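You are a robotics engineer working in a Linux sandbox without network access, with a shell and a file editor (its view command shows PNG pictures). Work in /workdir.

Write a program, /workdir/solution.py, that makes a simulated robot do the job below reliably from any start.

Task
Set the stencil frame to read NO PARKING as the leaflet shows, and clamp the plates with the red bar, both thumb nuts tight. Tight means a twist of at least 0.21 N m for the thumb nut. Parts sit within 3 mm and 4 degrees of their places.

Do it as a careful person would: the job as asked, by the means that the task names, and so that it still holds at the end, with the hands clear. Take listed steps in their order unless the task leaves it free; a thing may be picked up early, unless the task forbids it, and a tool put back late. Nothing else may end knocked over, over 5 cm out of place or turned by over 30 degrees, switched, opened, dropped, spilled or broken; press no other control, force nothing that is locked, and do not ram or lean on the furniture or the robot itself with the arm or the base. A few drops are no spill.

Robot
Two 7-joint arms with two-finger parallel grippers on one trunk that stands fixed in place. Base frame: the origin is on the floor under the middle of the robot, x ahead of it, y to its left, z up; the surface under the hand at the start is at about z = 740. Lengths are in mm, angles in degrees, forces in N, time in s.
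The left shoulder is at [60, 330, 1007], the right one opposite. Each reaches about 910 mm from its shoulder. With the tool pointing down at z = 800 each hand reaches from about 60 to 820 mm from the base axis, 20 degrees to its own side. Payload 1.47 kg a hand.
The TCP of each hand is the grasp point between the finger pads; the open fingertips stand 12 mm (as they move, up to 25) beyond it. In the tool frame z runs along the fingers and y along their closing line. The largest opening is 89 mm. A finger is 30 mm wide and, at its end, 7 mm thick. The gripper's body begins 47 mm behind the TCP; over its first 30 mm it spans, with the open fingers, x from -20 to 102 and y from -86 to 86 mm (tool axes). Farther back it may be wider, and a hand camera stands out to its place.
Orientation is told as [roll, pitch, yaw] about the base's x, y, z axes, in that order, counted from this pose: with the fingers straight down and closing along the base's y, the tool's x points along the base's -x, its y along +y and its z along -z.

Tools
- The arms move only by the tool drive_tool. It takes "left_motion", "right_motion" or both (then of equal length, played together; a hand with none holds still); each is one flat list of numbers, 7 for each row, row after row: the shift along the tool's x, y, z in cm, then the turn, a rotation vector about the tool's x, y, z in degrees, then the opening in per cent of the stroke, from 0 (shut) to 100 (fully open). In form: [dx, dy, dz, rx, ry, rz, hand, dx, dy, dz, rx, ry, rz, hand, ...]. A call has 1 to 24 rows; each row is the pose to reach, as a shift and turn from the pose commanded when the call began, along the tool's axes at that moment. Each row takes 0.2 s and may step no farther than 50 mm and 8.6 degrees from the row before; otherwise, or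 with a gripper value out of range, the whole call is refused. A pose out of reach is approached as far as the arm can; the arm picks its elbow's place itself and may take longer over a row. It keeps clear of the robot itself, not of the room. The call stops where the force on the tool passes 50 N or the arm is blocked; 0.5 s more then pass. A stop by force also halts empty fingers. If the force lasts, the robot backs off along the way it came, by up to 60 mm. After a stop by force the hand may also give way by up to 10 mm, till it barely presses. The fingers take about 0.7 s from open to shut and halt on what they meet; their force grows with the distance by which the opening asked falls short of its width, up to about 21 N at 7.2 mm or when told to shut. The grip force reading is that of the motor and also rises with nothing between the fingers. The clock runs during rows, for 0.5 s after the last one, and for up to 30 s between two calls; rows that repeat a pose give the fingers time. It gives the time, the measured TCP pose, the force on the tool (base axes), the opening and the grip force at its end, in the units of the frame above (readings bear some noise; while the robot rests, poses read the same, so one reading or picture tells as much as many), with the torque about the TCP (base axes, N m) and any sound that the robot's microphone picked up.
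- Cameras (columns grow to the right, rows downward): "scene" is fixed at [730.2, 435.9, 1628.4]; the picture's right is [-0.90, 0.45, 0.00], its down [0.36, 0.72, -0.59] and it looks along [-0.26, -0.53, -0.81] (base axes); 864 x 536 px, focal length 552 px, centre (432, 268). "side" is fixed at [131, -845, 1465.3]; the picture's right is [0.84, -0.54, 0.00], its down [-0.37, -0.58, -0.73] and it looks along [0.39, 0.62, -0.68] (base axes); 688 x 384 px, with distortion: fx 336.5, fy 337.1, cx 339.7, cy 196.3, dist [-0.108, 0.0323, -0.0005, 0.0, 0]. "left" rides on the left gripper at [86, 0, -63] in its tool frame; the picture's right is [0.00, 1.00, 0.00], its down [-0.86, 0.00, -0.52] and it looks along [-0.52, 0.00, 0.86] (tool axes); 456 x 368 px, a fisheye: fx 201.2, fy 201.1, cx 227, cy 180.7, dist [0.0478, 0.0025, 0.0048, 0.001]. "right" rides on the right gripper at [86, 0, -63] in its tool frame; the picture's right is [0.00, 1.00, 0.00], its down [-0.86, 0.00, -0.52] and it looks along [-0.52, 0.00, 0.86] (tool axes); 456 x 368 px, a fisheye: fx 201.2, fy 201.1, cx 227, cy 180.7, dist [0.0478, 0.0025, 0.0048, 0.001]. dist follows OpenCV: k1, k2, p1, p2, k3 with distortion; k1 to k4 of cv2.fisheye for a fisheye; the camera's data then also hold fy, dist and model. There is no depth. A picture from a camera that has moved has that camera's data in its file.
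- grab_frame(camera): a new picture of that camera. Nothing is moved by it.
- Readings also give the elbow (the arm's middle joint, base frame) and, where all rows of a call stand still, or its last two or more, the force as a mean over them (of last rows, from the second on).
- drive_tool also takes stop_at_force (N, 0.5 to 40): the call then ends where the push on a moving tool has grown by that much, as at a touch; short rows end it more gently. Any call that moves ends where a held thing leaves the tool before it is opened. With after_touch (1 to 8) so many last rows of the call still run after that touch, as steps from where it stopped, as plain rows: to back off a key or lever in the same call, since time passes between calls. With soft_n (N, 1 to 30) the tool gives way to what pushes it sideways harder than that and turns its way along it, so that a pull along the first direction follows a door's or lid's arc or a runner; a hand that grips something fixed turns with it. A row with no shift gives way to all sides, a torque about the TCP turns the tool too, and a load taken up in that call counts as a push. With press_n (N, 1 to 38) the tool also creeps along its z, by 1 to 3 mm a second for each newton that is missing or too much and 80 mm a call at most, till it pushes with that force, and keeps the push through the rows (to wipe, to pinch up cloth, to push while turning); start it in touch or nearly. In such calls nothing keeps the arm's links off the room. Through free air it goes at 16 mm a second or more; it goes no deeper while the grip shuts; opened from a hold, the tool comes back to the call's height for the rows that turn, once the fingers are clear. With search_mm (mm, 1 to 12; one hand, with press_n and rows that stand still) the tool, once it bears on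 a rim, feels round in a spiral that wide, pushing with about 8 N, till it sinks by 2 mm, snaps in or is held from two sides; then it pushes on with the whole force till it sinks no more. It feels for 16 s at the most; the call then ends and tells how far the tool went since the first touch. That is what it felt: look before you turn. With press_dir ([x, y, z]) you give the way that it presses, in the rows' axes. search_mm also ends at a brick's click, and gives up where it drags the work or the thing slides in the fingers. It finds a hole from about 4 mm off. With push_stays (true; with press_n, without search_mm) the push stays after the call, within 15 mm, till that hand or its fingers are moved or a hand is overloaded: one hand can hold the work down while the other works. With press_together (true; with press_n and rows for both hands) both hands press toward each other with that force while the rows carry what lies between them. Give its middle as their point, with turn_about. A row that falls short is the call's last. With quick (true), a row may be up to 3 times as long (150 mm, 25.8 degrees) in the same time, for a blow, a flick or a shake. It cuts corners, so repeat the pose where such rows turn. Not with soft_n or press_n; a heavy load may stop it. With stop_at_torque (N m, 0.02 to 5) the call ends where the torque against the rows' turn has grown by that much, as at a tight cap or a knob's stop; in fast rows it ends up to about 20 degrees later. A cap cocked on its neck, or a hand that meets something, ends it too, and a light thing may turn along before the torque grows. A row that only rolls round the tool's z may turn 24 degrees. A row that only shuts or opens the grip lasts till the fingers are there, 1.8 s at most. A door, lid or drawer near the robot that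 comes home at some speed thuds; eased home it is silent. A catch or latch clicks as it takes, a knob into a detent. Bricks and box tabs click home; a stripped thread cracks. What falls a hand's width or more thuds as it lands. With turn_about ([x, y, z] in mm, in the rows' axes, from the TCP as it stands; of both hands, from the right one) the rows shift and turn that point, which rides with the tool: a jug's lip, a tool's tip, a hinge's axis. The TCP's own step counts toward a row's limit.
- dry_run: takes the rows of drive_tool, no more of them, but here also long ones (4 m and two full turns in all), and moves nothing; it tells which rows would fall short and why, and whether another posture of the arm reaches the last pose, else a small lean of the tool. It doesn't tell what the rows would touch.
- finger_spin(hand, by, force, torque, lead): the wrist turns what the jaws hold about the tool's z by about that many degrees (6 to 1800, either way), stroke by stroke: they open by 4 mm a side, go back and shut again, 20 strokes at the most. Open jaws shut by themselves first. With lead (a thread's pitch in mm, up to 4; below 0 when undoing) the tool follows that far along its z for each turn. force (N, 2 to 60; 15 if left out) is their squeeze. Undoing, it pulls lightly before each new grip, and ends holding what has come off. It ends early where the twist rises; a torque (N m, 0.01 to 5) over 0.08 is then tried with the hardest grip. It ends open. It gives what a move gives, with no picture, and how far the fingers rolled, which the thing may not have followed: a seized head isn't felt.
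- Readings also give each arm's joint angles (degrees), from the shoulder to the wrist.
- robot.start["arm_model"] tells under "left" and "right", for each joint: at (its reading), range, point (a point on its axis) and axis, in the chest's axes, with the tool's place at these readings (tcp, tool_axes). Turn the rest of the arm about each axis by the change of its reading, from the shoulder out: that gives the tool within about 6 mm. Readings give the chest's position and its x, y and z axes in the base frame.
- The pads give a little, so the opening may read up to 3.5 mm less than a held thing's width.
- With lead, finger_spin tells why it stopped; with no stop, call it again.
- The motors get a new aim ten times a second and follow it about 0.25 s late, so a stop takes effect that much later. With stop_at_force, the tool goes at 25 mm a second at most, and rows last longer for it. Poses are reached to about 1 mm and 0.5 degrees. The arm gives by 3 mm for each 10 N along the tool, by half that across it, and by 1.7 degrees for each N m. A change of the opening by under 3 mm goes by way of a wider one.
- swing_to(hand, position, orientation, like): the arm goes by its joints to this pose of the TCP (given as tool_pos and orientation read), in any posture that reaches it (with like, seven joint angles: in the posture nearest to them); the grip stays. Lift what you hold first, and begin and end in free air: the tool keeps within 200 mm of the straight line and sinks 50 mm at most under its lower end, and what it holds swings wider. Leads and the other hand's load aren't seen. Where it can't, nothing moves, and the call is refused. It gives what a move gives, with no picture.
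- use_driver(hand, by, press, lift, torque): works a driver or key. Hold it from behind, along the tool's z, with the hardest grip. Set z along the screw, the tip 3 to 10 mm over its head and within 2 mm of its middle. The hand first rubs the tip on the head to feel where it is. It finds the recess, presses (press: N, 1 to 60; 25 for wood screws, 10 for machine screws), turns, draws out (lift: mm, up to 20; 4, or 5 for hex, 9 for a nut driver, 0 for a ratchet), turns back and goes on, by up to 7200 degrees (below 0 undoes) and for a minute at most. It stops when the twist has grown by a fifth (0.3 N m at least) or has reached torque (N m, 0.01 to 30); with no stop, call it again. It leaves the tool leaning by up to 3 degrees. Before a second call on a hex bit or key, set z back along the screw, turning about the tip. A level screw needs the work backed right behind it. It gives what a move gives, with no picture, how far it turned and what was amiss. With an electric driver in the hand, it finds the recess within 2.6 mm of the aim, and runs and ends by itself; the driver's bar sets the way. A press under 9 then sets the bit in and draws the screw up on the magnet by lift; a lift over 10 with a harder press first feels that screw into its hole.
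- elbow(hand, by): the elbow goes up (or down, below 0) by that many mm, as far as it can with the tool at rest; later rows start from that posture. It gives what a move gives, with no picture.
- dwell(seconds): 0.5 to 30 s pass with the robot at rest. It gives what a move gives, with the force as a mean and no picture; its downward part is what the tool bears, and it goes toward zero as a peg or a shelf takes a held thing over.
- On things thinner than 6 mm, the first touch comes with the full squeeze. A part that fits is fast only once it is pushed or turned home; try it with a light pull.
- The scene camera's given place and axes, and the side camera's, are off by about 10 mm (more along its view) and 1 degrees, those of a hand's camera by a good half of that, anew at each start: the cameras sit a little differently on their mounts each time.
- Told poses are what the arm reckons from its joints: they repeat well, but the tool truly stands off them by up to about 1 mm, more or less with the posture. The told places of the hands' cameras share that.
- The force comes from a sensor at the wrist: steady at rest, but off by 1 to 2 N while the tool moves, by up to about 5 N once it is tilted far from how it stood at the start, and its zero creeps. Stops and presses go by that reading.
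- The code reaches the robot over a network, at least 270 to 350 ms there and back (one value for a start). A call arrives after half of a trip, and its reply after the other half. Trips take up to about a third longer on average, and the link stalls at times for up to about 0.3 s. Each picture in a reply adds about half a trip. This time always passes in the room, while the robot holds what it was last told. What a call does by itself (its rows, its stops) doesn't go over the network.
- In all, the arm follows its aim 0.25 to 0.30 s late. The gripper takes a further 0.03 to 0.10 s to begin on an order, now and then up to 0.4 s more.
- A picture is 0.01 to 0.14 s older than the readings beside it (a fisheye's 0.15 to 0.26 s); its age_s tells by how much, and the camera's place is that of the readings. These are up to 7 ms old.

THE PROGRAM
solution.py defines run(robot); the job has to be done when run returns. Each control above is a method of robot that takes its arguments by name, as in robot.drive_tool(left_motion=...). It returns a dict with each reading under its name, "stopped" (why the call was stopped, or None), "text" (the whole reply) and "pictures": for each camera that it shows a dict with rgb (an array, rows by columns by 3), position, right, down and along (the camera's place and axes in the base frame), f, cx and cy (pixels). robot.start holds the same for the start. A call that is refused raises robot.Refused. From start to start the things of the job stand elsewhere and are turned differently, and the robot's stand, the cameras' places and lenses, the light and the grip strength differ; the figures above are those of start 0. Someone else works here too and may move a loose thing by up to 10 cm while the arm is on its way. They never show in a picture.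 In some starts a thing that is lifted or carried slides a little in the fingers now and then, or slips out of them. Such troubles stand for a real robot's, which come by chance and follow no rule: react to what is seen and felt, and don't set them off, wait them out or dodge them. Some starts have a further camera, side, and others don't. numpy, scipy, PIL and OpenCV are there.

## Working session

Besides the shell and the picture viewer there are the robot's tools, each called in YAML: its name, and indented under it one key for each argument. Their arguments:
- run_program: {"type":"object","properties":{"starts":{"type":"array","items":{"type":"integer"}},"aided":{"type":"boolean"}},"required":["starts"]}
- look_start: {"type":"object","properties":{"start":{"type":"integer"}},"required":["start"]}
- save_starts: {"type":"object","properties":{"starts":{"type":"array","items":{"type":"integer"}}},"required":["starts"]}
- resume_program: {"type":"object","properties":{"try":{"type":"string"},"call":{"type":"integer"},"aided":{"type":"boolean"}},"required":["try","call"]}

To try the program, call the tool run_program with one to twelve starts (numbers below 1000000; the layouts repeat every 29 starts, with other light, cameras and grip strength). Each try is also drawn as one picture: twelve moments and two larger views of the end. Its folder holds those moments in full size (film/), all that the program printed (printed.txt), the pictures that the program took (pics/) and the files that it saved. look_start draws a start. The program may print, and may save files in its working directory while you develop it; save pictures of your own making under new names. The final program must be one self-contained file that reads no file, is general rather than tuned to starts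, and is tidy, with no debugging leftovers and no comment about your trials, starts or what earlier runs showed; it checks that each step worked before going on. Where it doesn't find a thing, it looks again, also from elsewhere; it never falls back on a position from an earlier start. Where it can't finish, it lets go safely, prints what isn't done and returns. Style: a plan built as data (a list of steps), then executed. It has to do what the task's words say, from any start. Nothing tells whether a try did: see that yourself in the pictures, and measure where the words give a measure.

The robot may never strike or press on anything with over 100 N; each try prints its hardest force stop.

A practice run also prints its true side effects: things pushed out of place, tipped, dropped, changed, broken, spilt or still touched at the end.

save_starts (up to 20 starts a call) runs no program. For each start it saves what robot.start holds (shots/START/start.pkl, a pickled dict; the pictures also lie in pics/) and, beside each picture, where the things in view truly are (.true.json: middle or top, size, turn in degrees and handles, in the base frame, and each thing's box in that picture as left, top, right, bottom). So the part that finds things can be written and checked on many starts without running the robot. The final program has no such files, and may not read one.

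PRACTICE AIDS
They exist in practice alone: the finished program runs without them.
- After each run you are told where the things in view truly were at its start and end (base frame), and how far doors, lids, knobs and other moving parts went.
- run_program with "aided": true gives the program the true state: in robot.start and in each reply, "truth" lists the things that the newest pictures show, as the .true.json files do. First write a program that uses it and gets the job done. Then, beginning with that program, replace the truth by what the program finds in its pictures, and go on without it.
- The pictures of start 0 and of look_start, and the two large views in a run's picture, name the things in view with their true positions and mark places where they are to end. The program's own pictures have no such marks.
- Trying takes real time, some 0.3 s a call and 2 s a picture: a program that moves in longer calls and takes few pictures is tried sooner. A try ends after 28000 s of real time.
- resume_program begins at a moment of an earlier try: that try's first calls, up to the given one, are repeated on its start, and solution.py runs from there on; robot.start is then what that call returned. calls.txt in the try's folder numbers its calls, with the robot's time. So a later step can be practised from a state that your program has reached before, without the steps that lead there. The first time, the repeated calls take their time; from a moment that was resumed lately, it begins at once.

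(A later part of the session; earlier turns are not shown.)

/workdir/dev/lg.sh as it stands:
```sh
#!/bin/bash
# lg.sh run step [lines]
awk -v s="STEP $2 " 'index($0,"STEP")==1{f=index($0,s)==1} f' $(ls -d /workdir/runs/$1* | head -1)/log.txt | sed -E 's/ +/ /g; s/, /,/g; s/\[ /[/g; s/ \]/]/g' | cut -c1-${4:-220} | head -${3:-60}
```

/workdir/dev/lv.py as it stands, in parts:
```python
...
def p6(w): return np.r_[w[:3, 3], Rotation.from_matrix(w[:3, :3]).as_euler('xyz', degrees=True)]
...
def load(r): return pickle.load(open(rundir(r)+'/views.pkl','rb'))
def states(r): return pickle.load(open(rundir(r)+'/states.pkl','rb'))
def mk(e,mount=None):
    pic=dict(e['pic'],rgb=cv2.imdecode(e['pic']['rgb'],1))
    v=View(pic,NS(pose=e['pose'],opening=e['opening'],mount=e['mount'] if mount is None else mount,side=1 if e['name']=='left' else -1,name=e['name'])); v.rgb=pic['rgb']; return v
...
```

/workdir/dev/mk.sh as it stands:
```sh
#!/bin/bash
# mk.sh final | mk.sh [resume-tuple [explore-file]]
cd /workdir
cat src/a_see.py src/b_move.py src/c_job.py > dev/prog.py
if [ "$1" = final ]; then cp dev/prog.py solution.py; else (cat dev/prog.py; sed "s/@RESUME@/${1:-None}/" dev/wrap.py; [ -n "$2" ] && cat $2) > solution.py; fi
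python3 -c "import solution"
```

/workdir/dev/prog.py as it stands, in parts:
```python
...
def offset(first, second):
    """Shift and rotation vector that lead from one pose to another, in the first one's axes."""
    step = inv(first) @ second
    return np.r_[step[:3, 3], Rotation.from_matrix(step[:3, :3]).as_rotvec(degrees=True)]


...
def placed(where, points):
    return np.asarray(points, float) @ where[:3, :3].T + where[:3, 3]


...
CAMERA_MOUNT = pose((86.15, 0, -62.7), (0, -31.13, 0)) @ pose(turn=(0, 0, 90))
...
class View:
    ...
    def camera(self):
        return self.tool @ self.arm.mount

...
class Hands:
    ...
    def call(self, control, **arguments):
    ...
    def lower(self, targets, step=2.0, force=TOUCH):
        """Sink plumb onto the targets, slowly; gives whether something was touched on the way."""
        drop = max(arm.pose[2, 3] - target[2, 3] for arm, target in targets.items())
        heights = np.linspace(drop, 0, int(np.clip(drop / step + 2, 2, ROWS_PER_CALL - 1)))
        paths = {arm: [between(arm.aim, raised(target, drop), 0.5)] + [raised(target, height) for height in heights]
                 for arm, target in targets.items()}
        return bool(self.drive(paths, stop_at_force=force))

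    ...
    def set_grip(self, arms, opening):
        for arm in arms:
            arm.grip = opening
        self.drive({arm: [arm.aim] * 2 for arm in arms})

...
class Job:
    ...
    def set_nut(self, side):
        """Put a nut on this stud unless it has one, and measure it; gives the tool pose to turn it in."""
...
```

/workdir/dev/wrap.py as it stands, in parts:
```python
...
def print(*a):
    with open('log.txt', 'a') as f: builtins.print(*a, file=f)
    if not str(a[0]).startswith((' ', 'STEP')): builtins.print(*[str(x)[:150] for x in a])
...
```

resume_program:
  try: "016_start5"
  call: 337

```text
start 5: the program ran to its end; ended at 1034 s after 64 calls; force stops 0; side effects: none; picture: runs/017_start5/film.png
truly, at the start (base frame, mm): stencil frame middle [560.0, -144.0, 758.0], turned -89.0 degrees; letter n plate middle [716.0, 148.0, 750.0], turned 73.0 degrees; letter o plate middle [725.0, -298.0, 750.0], turned -75.0 degrees; blank plate middle [699.0, 25.0, 750.0], turned -61.0 degrees; letter p plate middle [576.0, 263.0, 750.0], turned 35.0 degrees; letter a plate middle [716.0, -400.0, 750.0], turned -73.0 degrees; letter r plate middle [701.0, 261.0, 750.0], turned 166.0 degrees; letter k plate middle [721.0, -86.0, 750.0], turned -100.0 degrees; letter i plate middle [621.0, -548.0, 750.0], turned -122.0 degrees; letter n plate middle [816.0, -427.0, 750.0], turned 164.0 degrees; letter g plate middle [727.0, -200.0, 750.0], turned -101.0 degrees; clamp bar middle [444.0, -77.0, 748.0], turned -89.0 degrees; thumb nut middle [498.0, 222.0, 749.0], turned 156.0 degrees; thumb nut middle [396.0, -284.0, 749.0], turned 75.0 degrees
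truly, at the end (base frame, mm): stencil frame middle [558.0, -144.0, 758.0], turned -89.0 degrees; letter n plate middle [556.0, 85.0, 755.0], turned -90.0 degrees; letter o plate middle [557.0, 35.0, 755.0], turned -89.0 degrees; blank plate middle [557.0, -16.0, 755.0], turned -89.0 degrees; letter p plate middle [558.0, -67.0, 755.0], turned -90.0 degrees; letter a plate middle [558.0, -118.0, 755.0], turned -90.0 degrees; letter r plate middle [559.0, -169.0, 755.0], turned -90.0 degrees; letter k plate middle [559.0, -220.0, 755.0], turned -90.0 degrees; letter i plate middle [560.0, -271.0, 755.0], turned -90.0 degrees; letter n plate middle [560.0, -322.0, 755.0], turned -90.0 degrees; letter g plate middle [561.0, -374.0, 755.0], turned -90.0 degrees; clamp bar middle [524.0, -145.0, 755.0], turned -89.0 degrees; thumb nut middle [522.0, 127.0, 772.0], turned 76.0 degrees; thumb nut middle [527.0, -415.0, 772.0], turned -14.0 degrees; leaflet middle [929.0, -74.0, 873.0], turned -101.0 degrees
open [ 0.02 -0.07  0.01]
shut [0.29, -0.07, 0.1] 27.5 27.8
1 1 [(0.0, 0.11), (-0.4, 0.13), (-0.8, 0.31), (-1.5, 0.33), (-2.0, 0.21), (-2.4, 0.29), (-2.9, 0.26), (-3.4, 0.2), (354.6, 0.2), (352.6, 0.29), (350.4, 0.21), (348.4, 0.22), (346.4, 0.22), (344.4, 0.12), (342.3, 0.17), (340.4, 0.14), (338.7, 0.25), (336.8, 0.31), (334.7, 0.27), (332.8, 0.32), (331.0, 0.23), (328.7, 0.27), (327.1, 0.29), (325.0, 0.41)]
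open [0.01 0.17 0.01]
shut [-0.06, 0.08, 0.02] 27.5 28.2
-1 -1 [(0.2, -0.07), (0.6, -0.1), (1.2, -0.24), (1.7, -0.16), (2.0, -0.17), (2.7, -0.32), (3.1, -0.24), (3.7, -0.32), (-354.6, -0.31), (-352.5, -0.23), (-350.3, -0.18), (-348.5, -0.21), (-346.2, -0.21), (-344.3, -0.24), (-342.3, -0.23), (-340.2, -0.2), (-338.2, -0.02), (-336.2, -0.17), (-334.4, -0.16), (-332.6, -0.3), (-330.5, -0.2), (-328.6, -0.17), (-326.5, -0.15), (-324.6, -0.11)]
```

```bash
cd /workdir; cp dev/x2.py dev/x3.py; cat > dev/x2.py <<'EOF'
def explore(job):
    job.hands.call('dwell',seconds=1)
EOF
dev/mk.sh "('016_start5',22)" dev/x2.py; grep -E "drive|dwell" runs/017_start5/log.txt | sed -E 's/ +/ /g; s/, /,/g' | cut -c1-150 | head -34
```

```text
 c338 t948.6 drive go>travel>follow r [526.0,-417.4,815.9] [-0.1,0.1,-175.7] F[-0.3,0.1,0.1] T[-0.01,-0.05,0.01] o42.5/0.0 q[ 2 14 -12 127 5 39 -19] 
 c340 t951.5 drive explore>lower r [526.1,-418.1,791.0] [0.0,-0.4,-175.8] F[-0.1,0.1,-0.1] T[-0.02,-0.03,0.02] o42.5/0.1 q[ 1 18 -12 127 6 36 -19] 
 c341 t953.3 dwell _run_code><module>>explore 
 c342 t955.1 drive explore>set_grip r [525.8,-414.9,791.8] [-0.2,-0.4,-175.5] F[-0.7,4.5,1.2] T[-0.15,0.08,0.07] o27.5/27.7 q[ 1 18 -12 127 6 36 -19] 
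 c343 t956.9 dwell _run_code><module>>explore 
 c344 t958.2 drive _run_code><module>>explore r [525.8,-414.9,791.8] [-0.2,-0.4,-175.5] F[-3.3,3.7,3.3] T[0.28,-0.04,0.12] o27.5/27.6 q[ 1 18 -12 127 
 c345 t959.4 drive _run_code><module>>explore r [525.8,-414.9,791.7] [-0.1,-0.5,-175.9] F[-3.0,3.4,2.9] T[0.35,-0.03,0.14] o27.5/27.6 q[ 2 18 -12 127 
 c346 t960.7 drive _run_code><module>>explore r [525.9,-414.9,791.7] [-0.2,-0.6,-176.3] F[-1.7,3.8,1.2] T[0.0,0.04,0.32] o27.9/27.7 q[ 2 18 -12 127 6 
 c347 t961.9 drive _run_code><module>>explore r [525.8,-414.9,791.7] [-0.1,-0.3,-177.0] F[-2.2,4.0,1.3] T[-0.02,-0.01,0.34] o27.9/28.4 q[ 2 18 -12 127
 c348 t963.2 drive _run_code><module>>explore r [525.8,-414.9,791.7] [-0.1,-0.5,-177.5] F[-2.3,4.0,0.9] T[-0.03,-0.06,0.22] o27.9/28.1 q[ 2 18 -12 127
 c349 t964.4 drive _run_code><module>>explore r [525.8,-414.9,791.7] [-0.2,-0.5,-177.9] F[-1.5,3.3,0.7] T[0.24,-0.03,0.3] o27.9/27.7 q[ 2 18 -12 127 6
 c350 t965.7 drive _run_code><module>>explore r [525.7,-414.9,791.6] [-0.1,-0.1,-178.4] F[-2.0,3.6,1.1] T[0.11,0.08,0.27] o27.9/27.7 q[ 2 17 -12 127 6
 c351 t966.9 drive _run_code><module>>explore r [525.7,-414.9,791.6] [-0.2,-0.2,-178.9] F[-2.8,3.5,1.3] T[0.09,-0.12,0.21] o27.9/27.7 q[ 2 17 -12 127 
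 c352 t968.1 drive _run_code><module>>explore r [526.0,-414.8,791.6] [0.0,-0.2,179.1] F[-0.3,2.6,0.1] T[0.22,-0.03,0.21] o27.9/27.7 q[ 2 18 -12 127 6 
 c353 t969.4 drive _run_code><module>>explore r [525.7,-414.9,791.5] [-0.4,-0.3,177.1] F[-0.2,3.6,0.0] T[0.07,-0.01,0.3] o27.9/28.0 q[ 2 18 -13 127 7 
 c354 t970.6 drive _run_code><module>>explore r [526.0,-414.7,791.4] [0.0,-0.2,174.9] F[-0.1,3.6,0.3] T[0.3,-0.05,0.22] o27.9/28.0 q[ 3 18 -13 127 7 3
 c355 t971.9 drive _run_code><module>>explore r [525.8,-414.8,791.3] [-0.2,-0.3,172.9] F[-0.5,3.5,0.2] T[0.15,-0.06,0.23] o27.9/27.7 q[ 3 18 -13 127 7
 c356 t973.2 drive _run_code><module>>explore r [525.9,-414.6,791.0] [0.0,-0.1,170.9] F[-0.1,3.8,0.3] T[0.1,-0.01,0.23] o27.5/28.6 q[ 4 18 -14 127 7 3
 c357 t974.4 drive _run_code><module>>explore r [525.8,-414.6,790.8] [-0.1,-0.1,168.9] F[-0.7,4.0,0.0] T[0.08,-0.09,0.13] o27.5/27.6 q[ 4 18 -14 127 7
 c358 t975.7 drive _run_code><module>>explore r [525.7,-414.6,790.6] [-0.3,-0.2,166.8] F[-0.2,3.7,-0.1] T[0.07,0.02,0.18] o27.5/28.0 q[ 4 18 -14 127 8
 c359 t976.9 drive _run_code><module>>explore r [526.1,-414.5,790.5] [0.0,-0.1,164.9] F[0.0,3.6,0.1] T[0.03,-0.11,0.15] o27.5/27.7 q[ 4 18 -15 127 8 3
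 c360 t978.2 drive _run_code><module>>explore r [525.8,-414.4,790.5] [-0.1,-0.3,163.2] F[-1.7,3.5,0.1] T[-0.03,-0.04,0.26] o27.3/28.5 q[ 4 18 -15 127 
 c361 t979.4 drive _run_code><module>>explore r [526.0,-414.3,790.4] [0.2,-0.3,161.3] F[-0.9,3.3,0.0] T[-0.05,0.01,0.32] o27.3/27.9 q[ 5 18 -15 127 8 
 c362 t980.7 drive _run_code><module>>explore r [525.8,-414.3,790.3] [-0.1,-0.3,159.2] F[-1.5,3.8,-0.2] T[-0.11,0.01,0.28] o26.8/27.6 q[ 5 18 -15 127 
 c363 t982.0 drive _run_code><module>>explore r [525.9,-414.2,790.3] [0.0,-0.3,157.3] F[-1.4,3.4,0.3] T[-0.11,-0.09,0.33] o26.8/27.7 q[ 6 18 -16 127 8
 c364 t983.3 drive _run_code><module>>explore r [526.0,-414.2,790.3] [0.0,-0.5,155.5] F[-0.7,2.5,0.0] T[0.16,-0.07,0.24] o26.8/27.6 q[ 6 18 -16 127 8 
 c365 t984.5 drive _run_code><module>>explore r [526.0,-414.2,790.2] [0.1,-0.2,153.2] F[-2.8,4.6,0.0] T[0.05,-0.11,0.28] o27.3/27.5 q[ 6 18 -16 127 8 
 c366 t985.8 drive _run_code><module>>explore r [526.0,-414.2,790.2] [0.0,-0.4,151.6] F[-0.6,4.9,-0.2] T[0.04,-0.15,0.3] o27.3/27.5 q[ 6 18 -16 127 9 
 c367 t987.0 drive _run_code><module>>explore r [526.0,-414.1,790.2] [0.1,-0.3,149.5] F[1.4,5.1,-0.2] T[0.14,-0.04,0.42] o27.3/27.6 q[ 7 18 -17 127 9 
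 c368 t989.3 drive explore>let_go>set_grip r [526.0,-414.1,790.2] [0.1,-0.3,149.3] F[-0.2,-0.3,0.3] T[0.05,-0.05,0.02] o42.0/0.1 q[ 7 18 -17 127 9 36 
 c369 t990.9 drive lift>move>follow r [526.4,-417.8,836.9] [0.0,-0.3,148.4] F[-0.2,-0.4,-0.2] T[0.07,-0.05,0.01] o42.0/0.1 q[ 7 12 -18 126 6 43 17] 
 c370 t992.2 drive go>travel>follow l [522.6,126.5,818.0] [-0.2,0.3,176.1] F[0.9,0.1,-0.5] T[-0.03,0.14,0.0] o41.1/0.0 q[ 10 19 14 120 -7 42 25] 
 c372 t995.0 drive explore>lower l [522.4,127.0,793.4] [-0.2,0.3,176.1] F[0.9,-0.1,-0.8] T[-0.02,0.16,0.0] o41.1/0.0 q[ 11 22 13 120 -8 38 26] 
 c373 t996.8 dwell _run_code><module>>explore 
```

resume_program:
  try: "016_start5"
  call: 337

```text
start 5: the program ran to its end; ended at 949 s after 1 calls; force stops 0; side effects: none; picture: runs/018_start5/film.png
truly, at the start (base frame, mm): stencil frame middle [560.0, -144.0, 758.0], turned -89.0 degrees; letter n plate middle [716.0, 148.0, 750.0], turned 73.0 degrees; letter o plate middle [725.0, -298.0, 750.0], turned -75.0 degrees; blank plate middle [699.0, 25.0, 750.0], turned -61.0 degrees; letter p plate middle [576.0, 263.0, 750.0], turned 35.0 degrees; letter a plate middle [716.0, -400.0, 750.0], turned -73.0 degrees; letter r plate middle [701.0, 261.0, 750.0], turned 166.0 degrees; letter k plate middle [721.0, -86.0, 750.0], turned -100.0 degrees; letter i plate middle [621.0, -548.0, 750.0], turned -122.0 degrees; letter n plate middle [816.0, -427.0, 750.0], turned 164.0 degrees; letter g plate middle [727.0, -200.0, 750.0], turned -101.0 degrees; clamp bar middle [444.0, -77.0, 748.0], turned -89.0 degrees; thumb nut middle [498.0, 222.0, 749.0], turned 156.0 degrees; thumb nut middle [396.0, -284.0, 749.0], turned 75.0 degrees
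truly, at the end (base frame, mm): stencil frame middle [558.0, -144.0, 758.0], turned -89.0 degrees; letter n plate middle [556.0, 85.0, 755.0], turned -90.0 degrees; letter o plate middle [557.0, 35.0, 755.0], turned -89.0 degrees; blank plate middle [557.0, -16.0, 755.0], turned -89.0 degrees; letter p plate middle [558.0, -68.0, 755.0], turned -90.0 degrees; letter a plate middle [558.0, -118.0, 755.0], turned -90.0 degrees; letter r plate middle [559.0, -169.0, 755.0], turned -90.0 degrees; letter k plate middle [559.0, -220.0, 755.0], turned -90.0 degrees; letter i plate middle [560.0, -271.0, 755.0], turned -90.0 degrees; letter n plate middle [560.0, -322.0, 755.0], turned -90.0 degrees; letter g plate middle [561.0, -374.0, 755.0], turned -90.0 degrees; clamp bar middle [524.0, -145.0, 755.0], turned -89.0 degrees; thumb nut middle [522.0, 127.0, 772.0], turned 63.0 degrees; thumb nut middle [527.0, -415.0, 772.0], turned -1.0 degrees; leaflet middle [929.0, -74.0, 873.0], turned -101.0 degrees
```

```bash
cd /workdir; cat > dev/x2.py <<'EOF'
def explore(job):
    H=job.hands; R=H.robot
    arm,nut,tool=job.set_nut(1)
    def ang(show=False):
        t=R.grab_frame(camera=arm.name)['truth']
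        t=t if isinstance(t,list) else sum([v if isinstance(v,list) else [v] for v in t.values()],[])
        n=[x for x in t if 'nut' in str(x)[:60]]
        if show: builtins.print(n)
        return n
    ang(True)
    H.lower({arm:tool},step=5)
    out=[]
    def step(d):
        r=H.call('drive_tool',**{arm.name+'_motion':[0,0,0,0,0,d/2,0,0,0,0,0,0,d,0]})
        T=[r[arm.name+'_torque'][2]]+[H.call('dwell',seconds=0.5)[arm.name+'_torque'][2] for _ in range(2)]
        out.append((d,r[arm.name+'_orientation'][2],T,r[arm.name+'_opening'],ang())); arm.aim=arm.pose
    for d,n in ((-4,10),(-6,10),(4,10),(3,10),(3,10),(3,10),(3,10)):
        H.set_grip([arm],0)
        for k in range(n): step(d)
        H.set_grip([arm],40); r=H.call('dwell',seconds=0.5); out.append((0,r[arm.name+'_orientation'][2],[r[arm.name+'_torque'][2]],40,ang()))
        pickle.dump(out,open('tw.pkl','wb'))
EOF
dev/mk.sh "('016_start5',22)" dev/x2.py
```

```text
(no output)
```

resume_program:
  try: "016_start5"
  call: 337
  aided: true

```text
start 5: the program ran to its end; ended at 1288 s after 312 calls; force stops 0; side effects: none; picture: runs/019_start5/film.png
truly, at the start (base frame, mm): stencil frame middle [560.0, -144.0, 758.0], turned -89.0 degrees; letter n plate middle [716.0, 148.0, 750.0], turned 73.0 degrees; letter o plate middle [725.0, -298.0, 750.0], turned -75.0 degrees; blank plate middle [699.0, 25.0, 750.0], turned -61.0 degrees; letter p plate middle [576.0, 263.0, 750.0], turned 35.0 degrees; letter a plate middle [716.0, -400.0, 750.0], turned -73.0 degrees; letter r plate middle [701.0, 261.0, 750.0], turned 166.0 degrees; letter k plate middle [721.0, -86.0, 750.0], turned -100.0 degrees; letter i plate middle [621.0, -548.0, 750.0], turned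 -122.0 degrees; letter n plate middle [816.0, -427.0, 750.0], turned 164.0 degrees; letter g plate middle [727.0, -200.0, 750.0], turned -101.0 degrees; clamp bar middle [444.0, -77.0, 748.0], turned -89.0 degrees; thumb nut middle [498.0, 222.0, 749.0], turned 156.0 degrees; thumb nut middle [396.0, -284.0, 749.0], turned 75.0 degrees
truly, at the end (base frame, mm): stencil frame middle [558.0, -145.0, 758.0], turned -90.0 degrees; letter n plate middle [556.0, 85.0, 755.0], turned -90.0 degrees; letter o plate middle [557.0, 34.0, 755.0], turned -90.0 degrees; blank plate middle [557.0, -17.0, 755.0], turned -90.0 degrees; letter p plate middle [558.0, -68.0, 755.0], turned -90.0 degrees; letter a plate middle [558.0, -119.0, 755.0], turned -90.0 degrees; letter r plate middle [558.0, -170.0, 755.0], turned -90.0 degrees; letter k plate middle [558.0, -221.0, 755.0], turned -90.0 degrees; letter i plate middle [559.0, -271.0, 755.0], turned -90.0 degrees; letter n plate middle [559.0, -322.0, 755.0], turned -90.0 degrees; letter g plate middle [560.0, -374.0, 755.0], turned -90.0 degrees; clamp bar middle [523.0, -146.0, 755.0], turned -90.0 degrees; thumb nut middle [522.0, 126.0, 772.0], turned 63.0 degrees; thumb nut middle [525.0, -416.0, 772.0], turned -36.0 degrees; leaflet middle [929.0, -74.0, 873.0], turned -101.0 degrees
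[{'name': 'thumb nut', 'centre': [522.0, 127.0, 772.0], 'size': [28.0, 28.0, 18.0], 'yaw': 63.0, 'tilt': 0, 'foot_top_z': [763.0, 781.0]}, {'name': 'thumb nut', 'centre': [527.0, -415.0, 772.0], 'size': [28.0, 28.0, 18.0], 'yaw': -1.0, 'tilt': 0, 'foot_top_z': [763.0, 781.0]}]
```

```bash
cd /workdir; python3 -c "
import pickle
o=pickle.load(open('runs/019_start5/tw.pkl','rb'))
for d,y,T,op,n in o:
    n=[x for x in n if x['centre'][1]<0]
    print(d,round(y%360,1),T,op,n[0]['yaw'] if n else None)
"
```

```text
-4 188.1 [-0.05, -0.01, 0.02] 27.5 -1.0
-4 192.0 [-0.23, -0.16, 0.11] 27.3 -1.0
-4 195.9 [-0.2, -0.1, 0.03] 27.3 2.0
-4 199.9 [-0.28, 0.02, -0.03] 27.3 6.0
-4 203.9 [-0.24, -0.02, -0.1] 26.8 9.0
-4 207.9 [-0.22, -0.16, 0.06] 26.8 13.0
-4 211.9 [-0.14, 0.06, 0.0] 27.3 17.0
-4 216.0 [-0.22, -0.01, 0.06] 27.3 21.0
-4 220.0 [-0.15, -0.11, -0.05] 27.3 25.0
-4 224.0 [-0.15, -0.04, -0.04] 27.3 29.0
0 224.5 [0.03] 40 29.0
-6 230.2 [-0.09, 0.02, -0.02] 27.3 35.0
-6 236.1 [-0.18, -0.07, -0.04] 27.3 41.0
-6 242.3 [-0.13, -0.03, 0.01] 27.3 47.0
-6 248.3 [-0.13, -0.01, 0.01] 27.3 53.0
-6 254.3 [-0.15, -0.09, 0.01] 27.3 59.0
-6 260.0 [-0.14, -0.05, -0.04] 27.3 65.0
-6 266.2 [-0.1, -0.01, -0.02] 27.3 71.0
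-6 272.3 [-0.13, 0.01, 0.0] 27.3 77.0
-6 278.5 [-0.08, -0.03, 0.09] 27.3 83.0
-6 284.3 [-0.1, -0.04, -0.02] 27.3 89.0
0 284.5 [0.02] 40 89.0
4 280.9 [0.14, 0.05, 0.02] 27.3 85.0
4 276.8 [0.12, 0.03, 0.01] 27.3 81.0
4 272.8 [0.13, 0.04, 0.04] 27.3 77.0
4 268.6 [0.14, 0.05, 0.03] 27.3 73.0
4 265.0 [0.12, 0.13, 0.02] 26.8 69.0
4 260.7 [0.12, 0.08, 0.07] 26.8 65.0
4 257.1 [0.18, 0.05, 0.08] 26.8 62.0
4 252.8 [0.13, 0.08, 0.06] 26.8 58.0
4 248.8 [0.2, 0.13, 0.1] 26.8 54.0
4 244.8 [0.19, 0.12, 0.05] 26.8 50.0
0 244.5 [0.0] 40 50.0
3 241.9 [0.22, 0.08, 0.05] 27.3 47.0
3 239.0 [0.19, 0.11, 0.02] 27.3 44.0
3 236.0 [0.21, 0.04, 0.08] 27.3 41.0
3 233.2 [0.23, 0.09, 0.03] 27.3 38.0
3 230.1 [0.21, 0.09, 0.1] 27.3 35.0
3 227.0 [0.24, 0.06, 0.14] 27.3 32.0
3 223.9 [0.18, 0.06, 0.13] 27.3 29.0
3 221.2 [0.28, 0.09, 0.09] 27.3 26.0
3 218.1 [0.26, 0.13, 0.12] 27.3 23.0
3 215.0 [0.19, 0.17, 0.12] 27.3 20.0
0 214.7 [0.01] 40 20.0
3 212.2 [0.19, 0.17, -0.04] 27.3 18.0
3 209.1 [0.14, -0.01, -0.01] 27.3 15.0
3 206.1 [0.29, 0.22, 0.02] 27.3 12.0
3 203.2 [0.26, 0.21, 0.18] 27.3 9.0
3 200.1 [0.32, 0.06, 0.06] 27.3 6.0
3 197.1 [0.33, 0.2, 0.09] 27.3 3.0
3 194.1 [0.35, 0.15, 0.17] 27.3 1.0
3 191.3 [0.32, 0.14, -0.01] 27.3 -2.0
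3 188.4 [0.29, 0.1, 0.04] 27.3 -5.0
3 185.5 [0.41, 0.32, 0.21] 27.3 -8.0
0 184.8 [0.0] 40 -8.0
3 182.3 [0.41, 0.15, 0.11] 27.3 -11.0
3 179.3 [0.26, 0.14, 0.03] 27.3 -13.0
3 176.1 [0.35, 0.21, 0.18] 27.3 -16.0
3 173.4 [0.47, 0.26, 0.21] 27.3 -19.0
3 170.5 [0.42, 0.34, 0.29] 27.3 -22.0
3 167.3 [0.37, 0.28, 0.08] 27.3 -25.0
3 164.6 [0.48, 0.24, 0.27] 27.5 -27.0
3 161.1 [0.4, 0.24, 0.02] 27.5 -28.0
3 158.3 [0.32, 0.21, 0.17] 27.5 -28.0
3 155.2 [0.35, 0.07, 0.1] 27.9 -28.0
0 154.8 [0.01] 40 -28.0
3 152.2 [0.34, 0.2, 0.04] 27.9 -29.0
3 149.1 [0.27, 0.22, 0.0] 27.9 -29.0
3 145.9 [0.23, 0.06, -0.01] 27.5 -29.0
3 142.9 [0.22, 0.18, 0.09] 27.5 -29.0
3 140.0 [0.14, 0.18, -0.08] 27.3 -29.0
3 137.1 [0.27, 0.04, 0.23] 27.3 -30.0
3 134.3 [0.44, 0.1, 0.23] 27.3 -30.0
3 131.7 [0.51, 0.23, 0.2] 27.3 -32.0
3 128.4 [0.42, 0.3, 0.22] 27.3 -34.0
3 125.6 [0.47, 0.19, 0.26] 27.3 -36.0
0 124.3 [0.0] 40 -36.0
```

```bash
cd /workdir/dev; ./lg.sh 016_start5 8 60 200; python3 lv.py 016_start300 46 47
```

```text
STEP 8 set plate 7,'K' after call 139 t=271.7 real=539
 c140 t273.6 elbow go>park>travel l [602.9,-167.0,826.1] [-0.5,-9.3,-89.5] F[0.4,0.1,-0.2] T[-0.06,0.08,0.0] o14.1/0.0 q[46 64 -13 44 20 68 124] 
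 TEXT left hand out of reach,approached as far as the arm can: row 1
 c141 t278.5 drive park>travel>follow l [389.2,428.0,909.2] [0.0,0.2,136.5] F[0.3,0.1,-0.5] T[-0.02,0.08,0.0] o14.1/0.1 q[5 -22 -21 147 -9 54 -52] 
 miss l [-0.8 -0.21 -0.8 0. 0.2 -0.09]
 c142 t282.8 drive go>travel>follow r [764.2,-97.6,821.5] [0.2,19.9,-100.7] F[-0.2,0.1,-0.8] T[0.05,-0.03,0.01] o22.0/0.1 q[7 62 13 51 8 60 -70] 
 miss r [-1.23 1.17 0.62 0.22 -0.1 0.04]
 c143 view 32 right pick
 fit PLATE 0.99 d[0.27 -0.04 -0.27 0.06 0.02 0.53] at[723.67 -85.2 739.68 0.06 0.02 -100.21]
 fit PLATE 0.70 d[-0.25 0.06 -0.09 -0. -0.01 0.41] at[723.66 -85.18 739.86 -0. -0.01 79.68]
 fit PLATE 0.72 d[-0.16 0.05 -0.33 -0.98 -1.79 0.58] at[723.68 -85.09 739.62 -0.97 -1.79 79.86]
 fit PLATE 0.72 d[-0.16 0.05 -0.34 -0.99 -1.79 0.58] at[723.68 -85.09 739.62 -0.99 -1.79 79.87]
 fit PLATE 0.76 d[-2.21 -1.38 -11.5 -13.14 2.24 2.04] at[724.7 -87.37 728.45 -13.09 2.45 81.04]
 fit PLATE 0.72 d[0.09 -0.01 -0.24 -0.99 -1.78 0.17] at[723.68 -85.09 739.62 -1. -1.79 79.87]
 fit PLATE 0.72 d[0.09 -0.01 -0.26 -0.98 -1.75 0.17] at[723.68 -85.1 739.6 -0.99 -1.76 79.86]
 fit PLATE 0.76 d[-1.97 -1.42 -11.4 -13.13 2.32 1.63] at[724.7 -87.37 728.46 -13.11 2.47 81.04]
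 c144 t286.6 drive pick>take>lower r [765.1,-97.4,775.7] [0.2,20.0,-100.2] F[-0.6,0.4,-0.3] T[-0.03,-0.09,-0.04] o22.0/0.0 q[7 66 13 50 8 56 -72] 
 miss r [-0.31 1.24 0.04 0.14 -0.02 -0.02]
 c145 t288.3 drive pick>take>set_grip r [765.0,-97.3,775.3] [0.2,20.0,-100.3] F[-0.3,0.1,-0.1] T[0.06,-0.08,-0.03] o2.9/25.2 q[7 66 13 50 8 56 -72] 
 miss r [-0.37 1.15 -0.37 0.12 -0.01 -0.11]
 c146 t289.7 drive lift>move>follow r [764.2,-97.3,819.0] [0.0,19.9,-100.2] F[-0.1,0.4,-1.9] T[0.0,-0.04,0.0] o2.9/25.6 q[7 63 13 50 7 60 -70] 
 miss r [-1.11 0.98 -1.61 -0.1 -0.11 0.]
 c147 t292.0 drive go>travel>follow r [605.1,-269.2,825.2] [0.2,20.0,-89.6] F[-0.4,0.1,-0.9] T[-0.01,-0.08,-0.02] o2.9/25.1 q[-16 26 18 109 17 46 -102] 
 miss r [0.39 0.08 0.12 0.06 0.02 0.03]
 c148 view 33 right carry
 fit PLATE 0.68 d[-1.37 0. -2.95 0.52 6.29 -0.45] at[561.57 -263.9 786.65 0.52 6.28 -89.92]
 fit PLATE 0.86 d[1.21 0.34 -10.73 0.36 -0.93 -0.24] at[561.93 -266.48 778.87 0.38 -0.95 -89.75]
 fit PLATE 0.84 d[1.02 0.69 -10.15 0.54 -0.48 -0.31] at[562.28 -266.29 779.46 0.56 -0.5 -89.82]
 fit FRAME 0.85 d[-0.89 2.57 -0.14 0.03 0.12 -0.01] at[562.81 -142.66 739.86 0.03 0.12 -89.52]
 fit FRAME 0.85 d[-0.88 2.57 -0.14 0.03 0.12 -0.01] at[562.81 -142.67 739.86 0.03 0.12 -89.52]
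 c149 t293.9 drive set_plate>move>follow r [607.3,-223.5,828.5] [-0.1,21.0,-89.4] F[-0.6,0.1,-1.4] T[0.02,-0.11,-0.04] o3.3/25.3 q[-13 27 20 108 17 46 -98] 
 miss r [0.47 -0.66 0.31 0.11 -0.04 0.12]
 c150 t295.3 drive touch_down>move>follow r [606.3,-222.9,801.4] [-0.1,21.0,-89.3] F[-0.5,0.0,-1.6] T[0.06,-0.08,-0.03] o3.3/25.5 q[-13 30 20 109 17 42 -99] 
 miss r [-0.53 -0.06 0.21 0.11 -0.04 0.22]
 c151 t298.0 drive feel_for_pocket>touch_down>lower r [607.5,-222.9,791.9] [-0.1,21.0,-89.3] F[-0.4,-0.1,-0.3] T[0.03,-0.11,-0.02] o3.3/24.6 q[-13 31 20 109 17 41 -100] STOP stopped in row 10 (right h
 miss r [0.67 -0.06 4.71 0.11 -0.04 0.22]
 c152 t299.5 drive set_plate>let_go>set_grip r [607.5,-222.9,791.9] [-0.1,21.0,-89.3] F[-0.7,0.4,-0.6] T[0.0,-0.09,-0.03] o14.1/0.0 q[-13 31 20 109 17 41 -100] 
 miss r [0.57 -0.05 0. 0.1 -0.03 0.18]
 c153 t301.0 drive lift>move>follow r [607.0,-223.3,837.2] [0.0,21.0,-89.3] F[-0.7,-0.2,-0.5] T[0.07,-0.08,-0.05] o14.1/0.0 q[-14 26 20 108 17 47 -98] 
 miss r [-0.01 -0.45 0.3 0.18 -0.03 0.16]
 c154 view 34 right set_plate
 fit PLATE 0.94 d[-1.03 1.87 0.67 0.99 6.11 -0.68] at[565.3 -218.13 744.87 1. 6.24 -90.14]
 fit PLATE 0.94 d[-1.03 1.87 0.63 0.84 6.11 -0.7] at[565.3 -218.12 744.83 0.84 6.23 -90.18]
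 fit PLATE 0.94 d[-1.02 1.87 0.69 0.96 6.14 -0.71] at[565.3 -218.13 744.89 0.96 6.26 -90.18]
```

View /workdir/v/a.png

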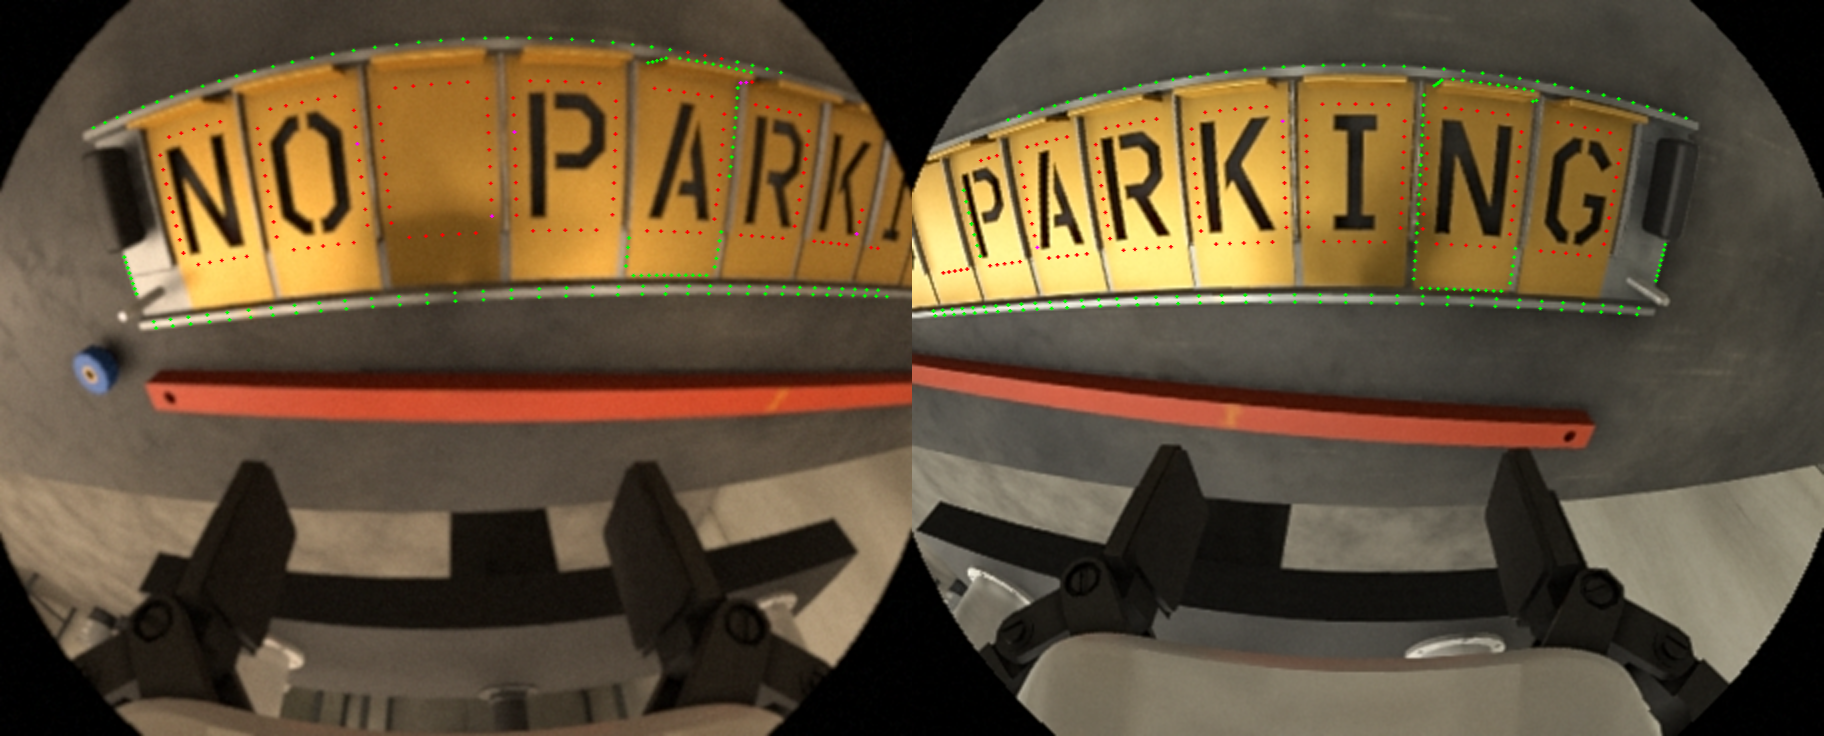

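```bash
cd /workdir/dev; cat > t26.py <<'EOF'
# calibration: per arm, the sightings and their disagreement after calibration
from lv import *
import prog
for d in sorted(glob.glob('/workdir/runs/01[56]*')):
    r=d.split('/')[-1]; L=load(r); S=states(r); F=S[2]['frame']
    for k,name in enumerate(('left','right')):
        out=[]
        for i,e in enumerate(L):
            if e['who']!='survey' or e['name']!=name: continue
            f=max([f for f in e['fits'] if f[0]=='FRAME'],key=lambda f:f[3]); v0=mk(e); v=mk(e,S[2]['mounts'][k])
            G=v.camera@inv(v0.camera)@f[2]
            p=np.r_[v.tool[:2,3],745]; dd=v.tool[:3,:3].T@(placed(G@inv(F),p)-p)
            out.append(f'{f[3]:.2f}({dd[0]:4.1f},{dd[1]:4.1f},{dd[2]:4.1f})')
        print(f'{r[1:3]+"_"+r[9:]:7s}',name[0],*out,offset(CAMERA_MOUNT,S[2]['mounts'][k]).round(1))
EOF
python3 t26.py
```

```text
15_15   l 0.89( 0.1, 0.0, 0.3) 0.89(-0.3,-0.3,-0.0) 1.00( 0.2,-0.2, 0.0) 0.72( 1.3, 1.0,-0.6) [ 1.8  1.6 -1.   0.2  0.5 -0.5]
15_15   r 0.90( 0.7,-0.7,-1.0) 0.96(-0.2,-0.1, 0.6) 1.00(-0.3, 0.3,-0.2) 0.64( 0.7,-0.4, 0.3) [ 2.2  7.3  7.2  0.5 -0.1 -0.8]
15_16   l 0.81( 0.4, 0.1, 0.1) 0.88(-0.1, 0.1,-0.5) 1.00( 0.2,-0.2,-0.2) 0.63( 1.3, 0.3,-4.0) [-3.2  1.9  1.7  0.1 -0.4  0.7]
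15_16   r 0.86( 0.4,-0.7,-0.0) 0.95(-0.2,-0.3, 0.2) 1.00(-0.4, 0.3,-0.2) 0.68( 1.0, 0.4,-0.4) [-3.  -1.5 -0.4  0.4  0.3 -0.2]
15_18   l 0.88( 0.2,-0.1, 0.4) 0.92(-0.3,-0.3, 0.3) 1.00(-0.0, 0.1,-0.1) 0.67( 0.5,-0.2, 0.8) [ 0.3 -0.  -1.7 -0.4  0.1 -0.3]
15_18   r 0.91( 1.1,-0.7, 0.3) 0.93(-0.5,-0.1, 0.9) 0.96(-1.1, 0.3, 1.3) 0.66(-2.4,-1.8, 6.4) [ 6.6 11.4  0.4  1.  -0.5 -0.6]
15_19   l 0.89( 0.1,-0.1, 0.4) 0.92( 0.0, 0.1, 0.2) 1.00( 0.1, 0.0,-0.6) 0.73( 3.1,-0.3,-5.6) [ 0.   4.1 -5.8  0.4 -0.3 -0.1]
15_19   r 0.89( 0.6,-0.5, 0.2) 0.97(-0.2,-0.1, 0.2) 1.00(-0.3, 0.2, 0.1) 0.68(-0.2, 0.2, 0.7) [-2.1  2.7 11.2 -0.3 -0.2  0.8]
15_20   l 0.89(-0.8,-0.6,-0.2) 0.91( 0.0,-0.5,-0.4) 1.00( 1.1, 0.1,-0.8) 0.74( 1.7, 2.0,-4.3) [ 5.6  3.9 -2.1 -0.1  0.2  0. ]
15_20   r 0.86( 1.0,-0.7,-2.5) 0.91(-0.0,-0.3, 0.8) 1.00(-0.2, 0.0,-0.3) 0.64( 1.4,-0.3,-1.7) [ 2.   1.3 -9.7  0.4  0.2 -0.1]
15_22   l 0.90(-0.5,-0.5, 0.6) 0.93(-0.2,-0.3,-0.1) 1.00( 0.7,-0.1,-0.3) 0.78( 1.3, 1.0,-2.9) [  0.6  -3.7 -10.9  -1.1  -0.9   0.2]
15_22   r 0.90( 0.8,-1.1,-1.0) 0.93( 0.1,-0.0, 0.2) 1.00(-0.3, 0.2,-0.5) 0.64( 1.3,-0.6,-1.5) [ 5.9  5.3 -9.6  0.6 -0.2  0.2]
15_23   l 0.90(-0.4,-0.5,-0.0) 0.94( 0.1,-0.1,-0.1) 1.00( 0.4, 0.0,-0.4) 0.75( 1.9, 0.7,-2.7) [ 7.8  2.6  3.3 -0.6 -0.4  0.1]
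15_23   r 0.99( 0.2,-0.1,-0.1) 0.99( 0.2, 0.1,-0.2) 1.00(-0.1,-0.0, 0.0) 0.75( 0.5,-0.3,-1.5) [-3.3  2.5  8.  -0.1  0.2 -0.2]
15_25   l 0.90(-0.2,-0.6,-0.3) 0.93( 0.0,-0.7,-0.4) 1.00( 0.7, 0.2,-0.6) 0.84( 1.1, 0.5,-1.9) [ 2.3 -4.8  7.8  0.2  1.  -0.3]
15_25   r 0.91( 1.5,-1.1, 0.9) 0.93(-0.3,-0.4, 1.3) 0.96(-1.7, 0.3, 1.4) 0.63(-3.0,-2.0, 7.8) [ 4.1  8.1 -4.3  1.1 -0.6 -0.6]
15_26   l 0.82( 0.1, 0.3, 0.9) 0.92( 0.2,-0.1,-0.6) 1.00( 0.2,-0.1,-0.8) 0.72( 2.1, 0.0,-4.1) [ 0.5  0.1  8.7 -0.1 -0.1 -0.2]
15_26   r 0.90( 0.7,-1.0, 0.4) 0.96(-0.3,-0.3, 0.4) 0.94(-0.9, 0.5, 0.5) 0.69(-0.8,-0.3, 3.6) [-1.8 -3.1  3.4  1.  -0.9 -0.2]
15_5    l 0.87(-0.2,-0.3, 0.5) 0.88( 0.1,-0.6,-0.7) 1.00( 0.5, 0.1,-0.7) 0.76( 2.7, 0.6,-4.1) [ 3.6 -5.1 -4.1 -0.1  0.1 -0.1]
15_5    r 0.82( 1.3,-1.1, 1.0) 0.92(-0.1,-0.5, 0.7) 0.92(-1.3, 0.3, 0.3) 0.68(-1.4,-0.2, 4.0) [-0.6  5.6 -4.1  0.5  0.2 -0.1]
15_6    l 0.90( 0.7,-0.2,-0.5) 0.94( 0.5, 0.3, 0.1) 1.00(-0.1, 0.4,-0.7) 0.74( 1.2,-0.9,-2.1) [-7.9 -0.1 17.8 -0.7 -0.9 -0.3]
15_6    r 0.89( 0.4, 0.1,-0.1) 0.94( 0.0, 0.6,-0.3) 1.00( 0.1,-0.1, 0.3) 0.65(-0.1,-0.4, 1.8) [ 1.7  3.4  6.1 -0.4  0.4  0.1]
15_8    l 0.89(-0.9,-0.2,-0.5) 0.94(-0.3,-0.5,-0.8) 1.00( 0.9,-0.3,-0.6) 0.73( 2.1, 0.6,-3.4) [2.7 2.5 5.5 0.1 0.6 0.6]
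15_8    r 0.87( 1.2,-1.4,-0.2) 0.91(-0.3,-1.1, 1.1) 1.00(-1.1, 0.4,-0.1) 0.65( 2.0, 0.5,-1.5) [ 3.4  0.4  0.7  0.6 -0.1 -0.5]
16_18   l 0.88(-0.7,-0.4, 0.1) 0.93(-0.4,-0.3, 0.1) 1.00( 0.5,-0.1,-0.4) 0.72( 1.4,-0.4,-0.1) [-0.6 -1.6 -2.  -0.7  0.2 -0.3]
16_18   r 0.91( 1.3,-1.0,-0.1) 0.92(-0.3,-0.6, 0.8) 0.96(-1.3, 0.4, 1.1) 0.71(-1.6,-0.9, 4.4) [ 6.3 10.7 -0.   0.8 -0.4 -0.7]
16_23   l 0.90(-0.1,-0.2, 0.1) 0.94( 0.0,-0.2,-0.3) 1.00( 0.3, 0.1,-0.4) 0.75( 2.0, 0.5,-3.2) [ 8.2  2.8  3.4 -0.5 -0.5  0. ]
16_23   r 1.00( 0.4,-0.1, 0.1) 0.99( 0.3, 0.0,-0.2) 1.00(-0.3,-0.1,-0.0) 0.77( 0.8,-0.1,-0.7) [-3.1  2.7  8.2 -0.1  0.2 -0.2]
16_27   l 0.90(-0.3,-0.3, 0.1) 0.94( 0.6,-0.4,-0.5) 1.00( 0.4, 0.2,-0.4) 0.81( 2.0, 0.4,-3.3) [ 1.9 -2.7 -0.  -0.1  0.1  0.3]
16_27   r 0.94(-0.0, 0.1, 0.1) 0.96( 0.2, 0.5,-0.2) 0.97( 0.4,-0.1, 0.0) 0.73(-0.0,-0.7,-0.4) [ 1.5  5.4 -3.6 -0.2 -0.1 -0.6]
16_290  l 0.90(-1.0,-0.4,-0.6) 0.95(-0.0,-0.4,-0.6) 1.00( 1.1,-0.3,-0.4) 0.83( 2.8, 0.4,-4.6) [-9.5 -3.8  1.7 -0.2 -0.7  0.1]
16_290  r 0.96( 0.4, 0.3,-2.1) 0.96( 0.5,-0.1,-0.3) 0.94( 0.5,-0.3,-0.8) 0.79( 1.8, 0.1,-6.0) [ 1.8 -2.5 -0.5 -0.5  0.2 -0.2]
16_292  l 0.90( 0.1,-0.3,-0.0) 0.94( 0.1,-0.0,-0.3) 1.00( 0.2, 0.1,-0.4) 0.82( 1.5, 0.4,-2.9) [ 2.2  2.3  5.5 -0.8  0.5 -0.3]
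16_292  r 0.90( 0.9,-0.4,-0.2) 0.94(-0.1,-0.1,-0.0) 1.00(-0.3, 0.1, 0.4) 0.70( 0.4, 0.0, 0.6) [-7.4 -0.2  7.6  0.1 -0.3  0.1]
16_299  l 0.90( 0.0,-0.0,-0.4) 0.94( 0.1,-0.2,-0.4) 1.00( 0.1, 0.0,-0.4) 0.83( 1.8, 0.7,-1.8) [ 8.8 -1.7  4.1  0.  -0.  -0.4]
16_299  r 0.90( 1.1,-1.0,-0.2) 0.93(-0.0,-0.3, 0.2) 1.00(-0.8, 0.2, 0.1) 0.66( 0.7, 0.2, 0.4) [ 2.9  3.5 -4.8  0.5 -0.2  0.3]
16_300  l 0.85( 0.1,-0.2, 0.7) 0.89(-0.5, 0.1,-0.5) 1.00( 0.0,-0.4, 0.3) 0.71( 2.8, 0.2,-2.8) [1.2 1.8 8.1 1.  0.1 0.1]
16_300  r 0.90( 1.0,-1.2,-0.1) 0.95(-0.5,-0.5, 0.4) 0.98(-0.8, 0.5, 0.4) 0.68( 0.3, 0.3, 0.6) [ 7.4  2.7 -6.3  1.   0.  -0.3]
16_304  l 0.90( 0.4,-0.2,-0.3) 0.92( 0.4, 0.1,-0.2) 1.00(-0.2, 0.3,-0.4) 0.80( 2.0, 0.2,-2.3) [ 2.3 -3.9 -7.2 -0.   0.6 -0.6]
16_304  r 0.87( 0.4,-0.2, 0.1) 0.94(-0.0, 0.3, 0.1) 1.00(-0.2,-0.0, 0.0) 0.65(-0.6,-0.3, 1.5) [ 0.1  2.9  0.3 -0.1 -0.3 -0. ]
16_311  l 0.89(-0.7, 0.2,-0.3) 0.95(-0.0,-0.5,-0.8) 1.00( 0.7,-0.2,-1.0) 0.80( 1.6, 0.5,-3.0) [ 4.4 -1.4 -8.2  0.8  0.1 -0. ]
16_311  r 0.92( 0.7,-0.6,-1.0) 0.99( 0.3,-0.5,-0.1) 0.99(-0.4, 0.1,-0.4) 0.72( 1.2, 1.2,-1.9) [ 6.   0.   8.6 -0.1  0.5 -0. ]
16_314  l 0.90(-0.2, 0.1,-0.7) 0.97(-0.0,-0.0,-0.3) 0.93( 0.5,-0.0,-0.9) 0.82( 0.8, 1.2,-1.4) [-0.7  0.4 14.6 -0.1  0.2  0.4]
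16_314  r 0.86( 0.4,-0.6, 0.5) 0.98(-0.0,-0.0, 0.2) 0.90(-0.2, 0.1,-0.2) 0.67( 0.0, 0.1, 0.3) [  2.1  -0.1 -13.9   1.   -0.1   0.3]
16_318  l 0.90(-0.5,-0.6, 0.2) 0.93(-0.5,-0.7,-0.2) 1.00( 0.7,-0.2,-0.3) 0.80( 1.7, 1.1,-2.7) [-3.1  0.9  0.3 -0.4  0.1 -0.6]
16_318  r 0.91( 1.0,-0.5,-0.6) 0.94( 0.5,-0.9,-0.1) 0.96(-0.9,-0.1,-0.0) 0.60( 1.9, 2.0,-3.1) [ 4.6 -0.  -8.3  0.   0.3 -0.7]
16_5    l 0.89( 3.0,-1.6, 0.3) 0.89( 2.8,-0.7,-1.0) 1.00(-1.3, 3.0,-0.6) 0.75( 0.5,-3.2,-4.1) [ 3.7 -5.8 -4.1 -0.2  0.  -0. ]
16_5    r 0.82( 1.6, 0.2, 0.9) 0.92( 0.4, 0.3, 1.7) 0.84(-0.3,-1.5,-0.0) 0.74(-5.3, 4.6, 2.4) [ 1.3  5.3 -3.7  0.8  0.1  0.5]
```

```bash
cd /workdir/dev; python3 lv.py 016_start5 6 7 8 9; python3 - <<'EOF'
from lv import *
for r in ('016_start5','015_start5'):
  L=load(r)
  for i in (6,7,8,9):
    print(r,i); seen=[]
    for f in sorted([f for f in L[i]['fits'] if f[0]=='FRAME'],key=lambda f:-f[3]):
        if all(norm(offset(s,f[2]))>1.5 for s in seen) and len(seen)<3: seen.append(f[2]); print('  ',round(f[3],2),p6(f[2]))
EOF
```

```text
016_start5 6
   0.82 [ 560.2  -143.9   732.21   -0.37   -0.46  -89.5 ]
   0.67 [ 558.82 -141.16  740.01   -6.51   -0.37  -89.48]
   0.54 [ 560.36 -161.44  732.44   -0.44   -0.49  -89.51]
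016_start5 7
   0.92 [ 559.68 -143.11  733.25   -0.03   -0.27  -89.44]
   0.76 [ 559.4  -138.    735.28   -3.29   -0.4   -89.45]
   0.62 [ 559.73 -159.27  734.16   -1.29   -0.32  -89.45]
016_start5 8
   0.84 [ 561.6  -138.36  738.97    2.66    0.71  -89.5 ]
   0.83 [ 562.59 -143.29  741.68    4.75    0.58  -89.45]
   0.82 [ 560.99 -135.94  737.31    1.39    0.79  -89.51]
016_start5 9
   0.74 [ 561.34 -135.1   736.44   -0.38    0.52  -89.43]
   0.71 [ 559.78 -142.8   741.13    0.09    1.78  -89.  ]
   0.7 [ 560.33 -143.15  739.37    0.18    1.32  -89.15]
015_start5 6
   0.82 [ 559.41 -143.73  732.54   -0.61   -0.21  -89.45]
   0.64 [ 558.4  -139.87  738.28   -5.88   -0.51  -89.49]
   0.51 [ 559.28 -122.64  732.17   -0.7    -0.36  -89.49]
015_start5 7
   0.92 [ 559.48 -143.54  733.34   -0.12   -0.27  -89.51]
   0.71 [ 559.28 -139.83  734.88   -2.58   -0.46  -89.52]
   0.61 [ 559.48 -159.89  734.54   -1.79   -0.37  -89.52]
015_start5 8
   0.92 [ 560.42 -144.13  735.32    0.3     0.3   -89.36]
   0.82 [ 562.9  -142.98  742.57    5.04    0.56  -89.46]
   0.82 [ 561.25 -136.1   737.97    1.45    0.81  -89.53]
015_start5 9
   0.68 [ 559.93 -143.02  738.76    0.08    1.27  -89.06]
   0.66 [ 561.79 -120.22  730.57    0.32   -1.03  -89.6 ]
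   0.58 [ 557.5  -155.59  747.31    0.81   -0.7   -89.61]
```

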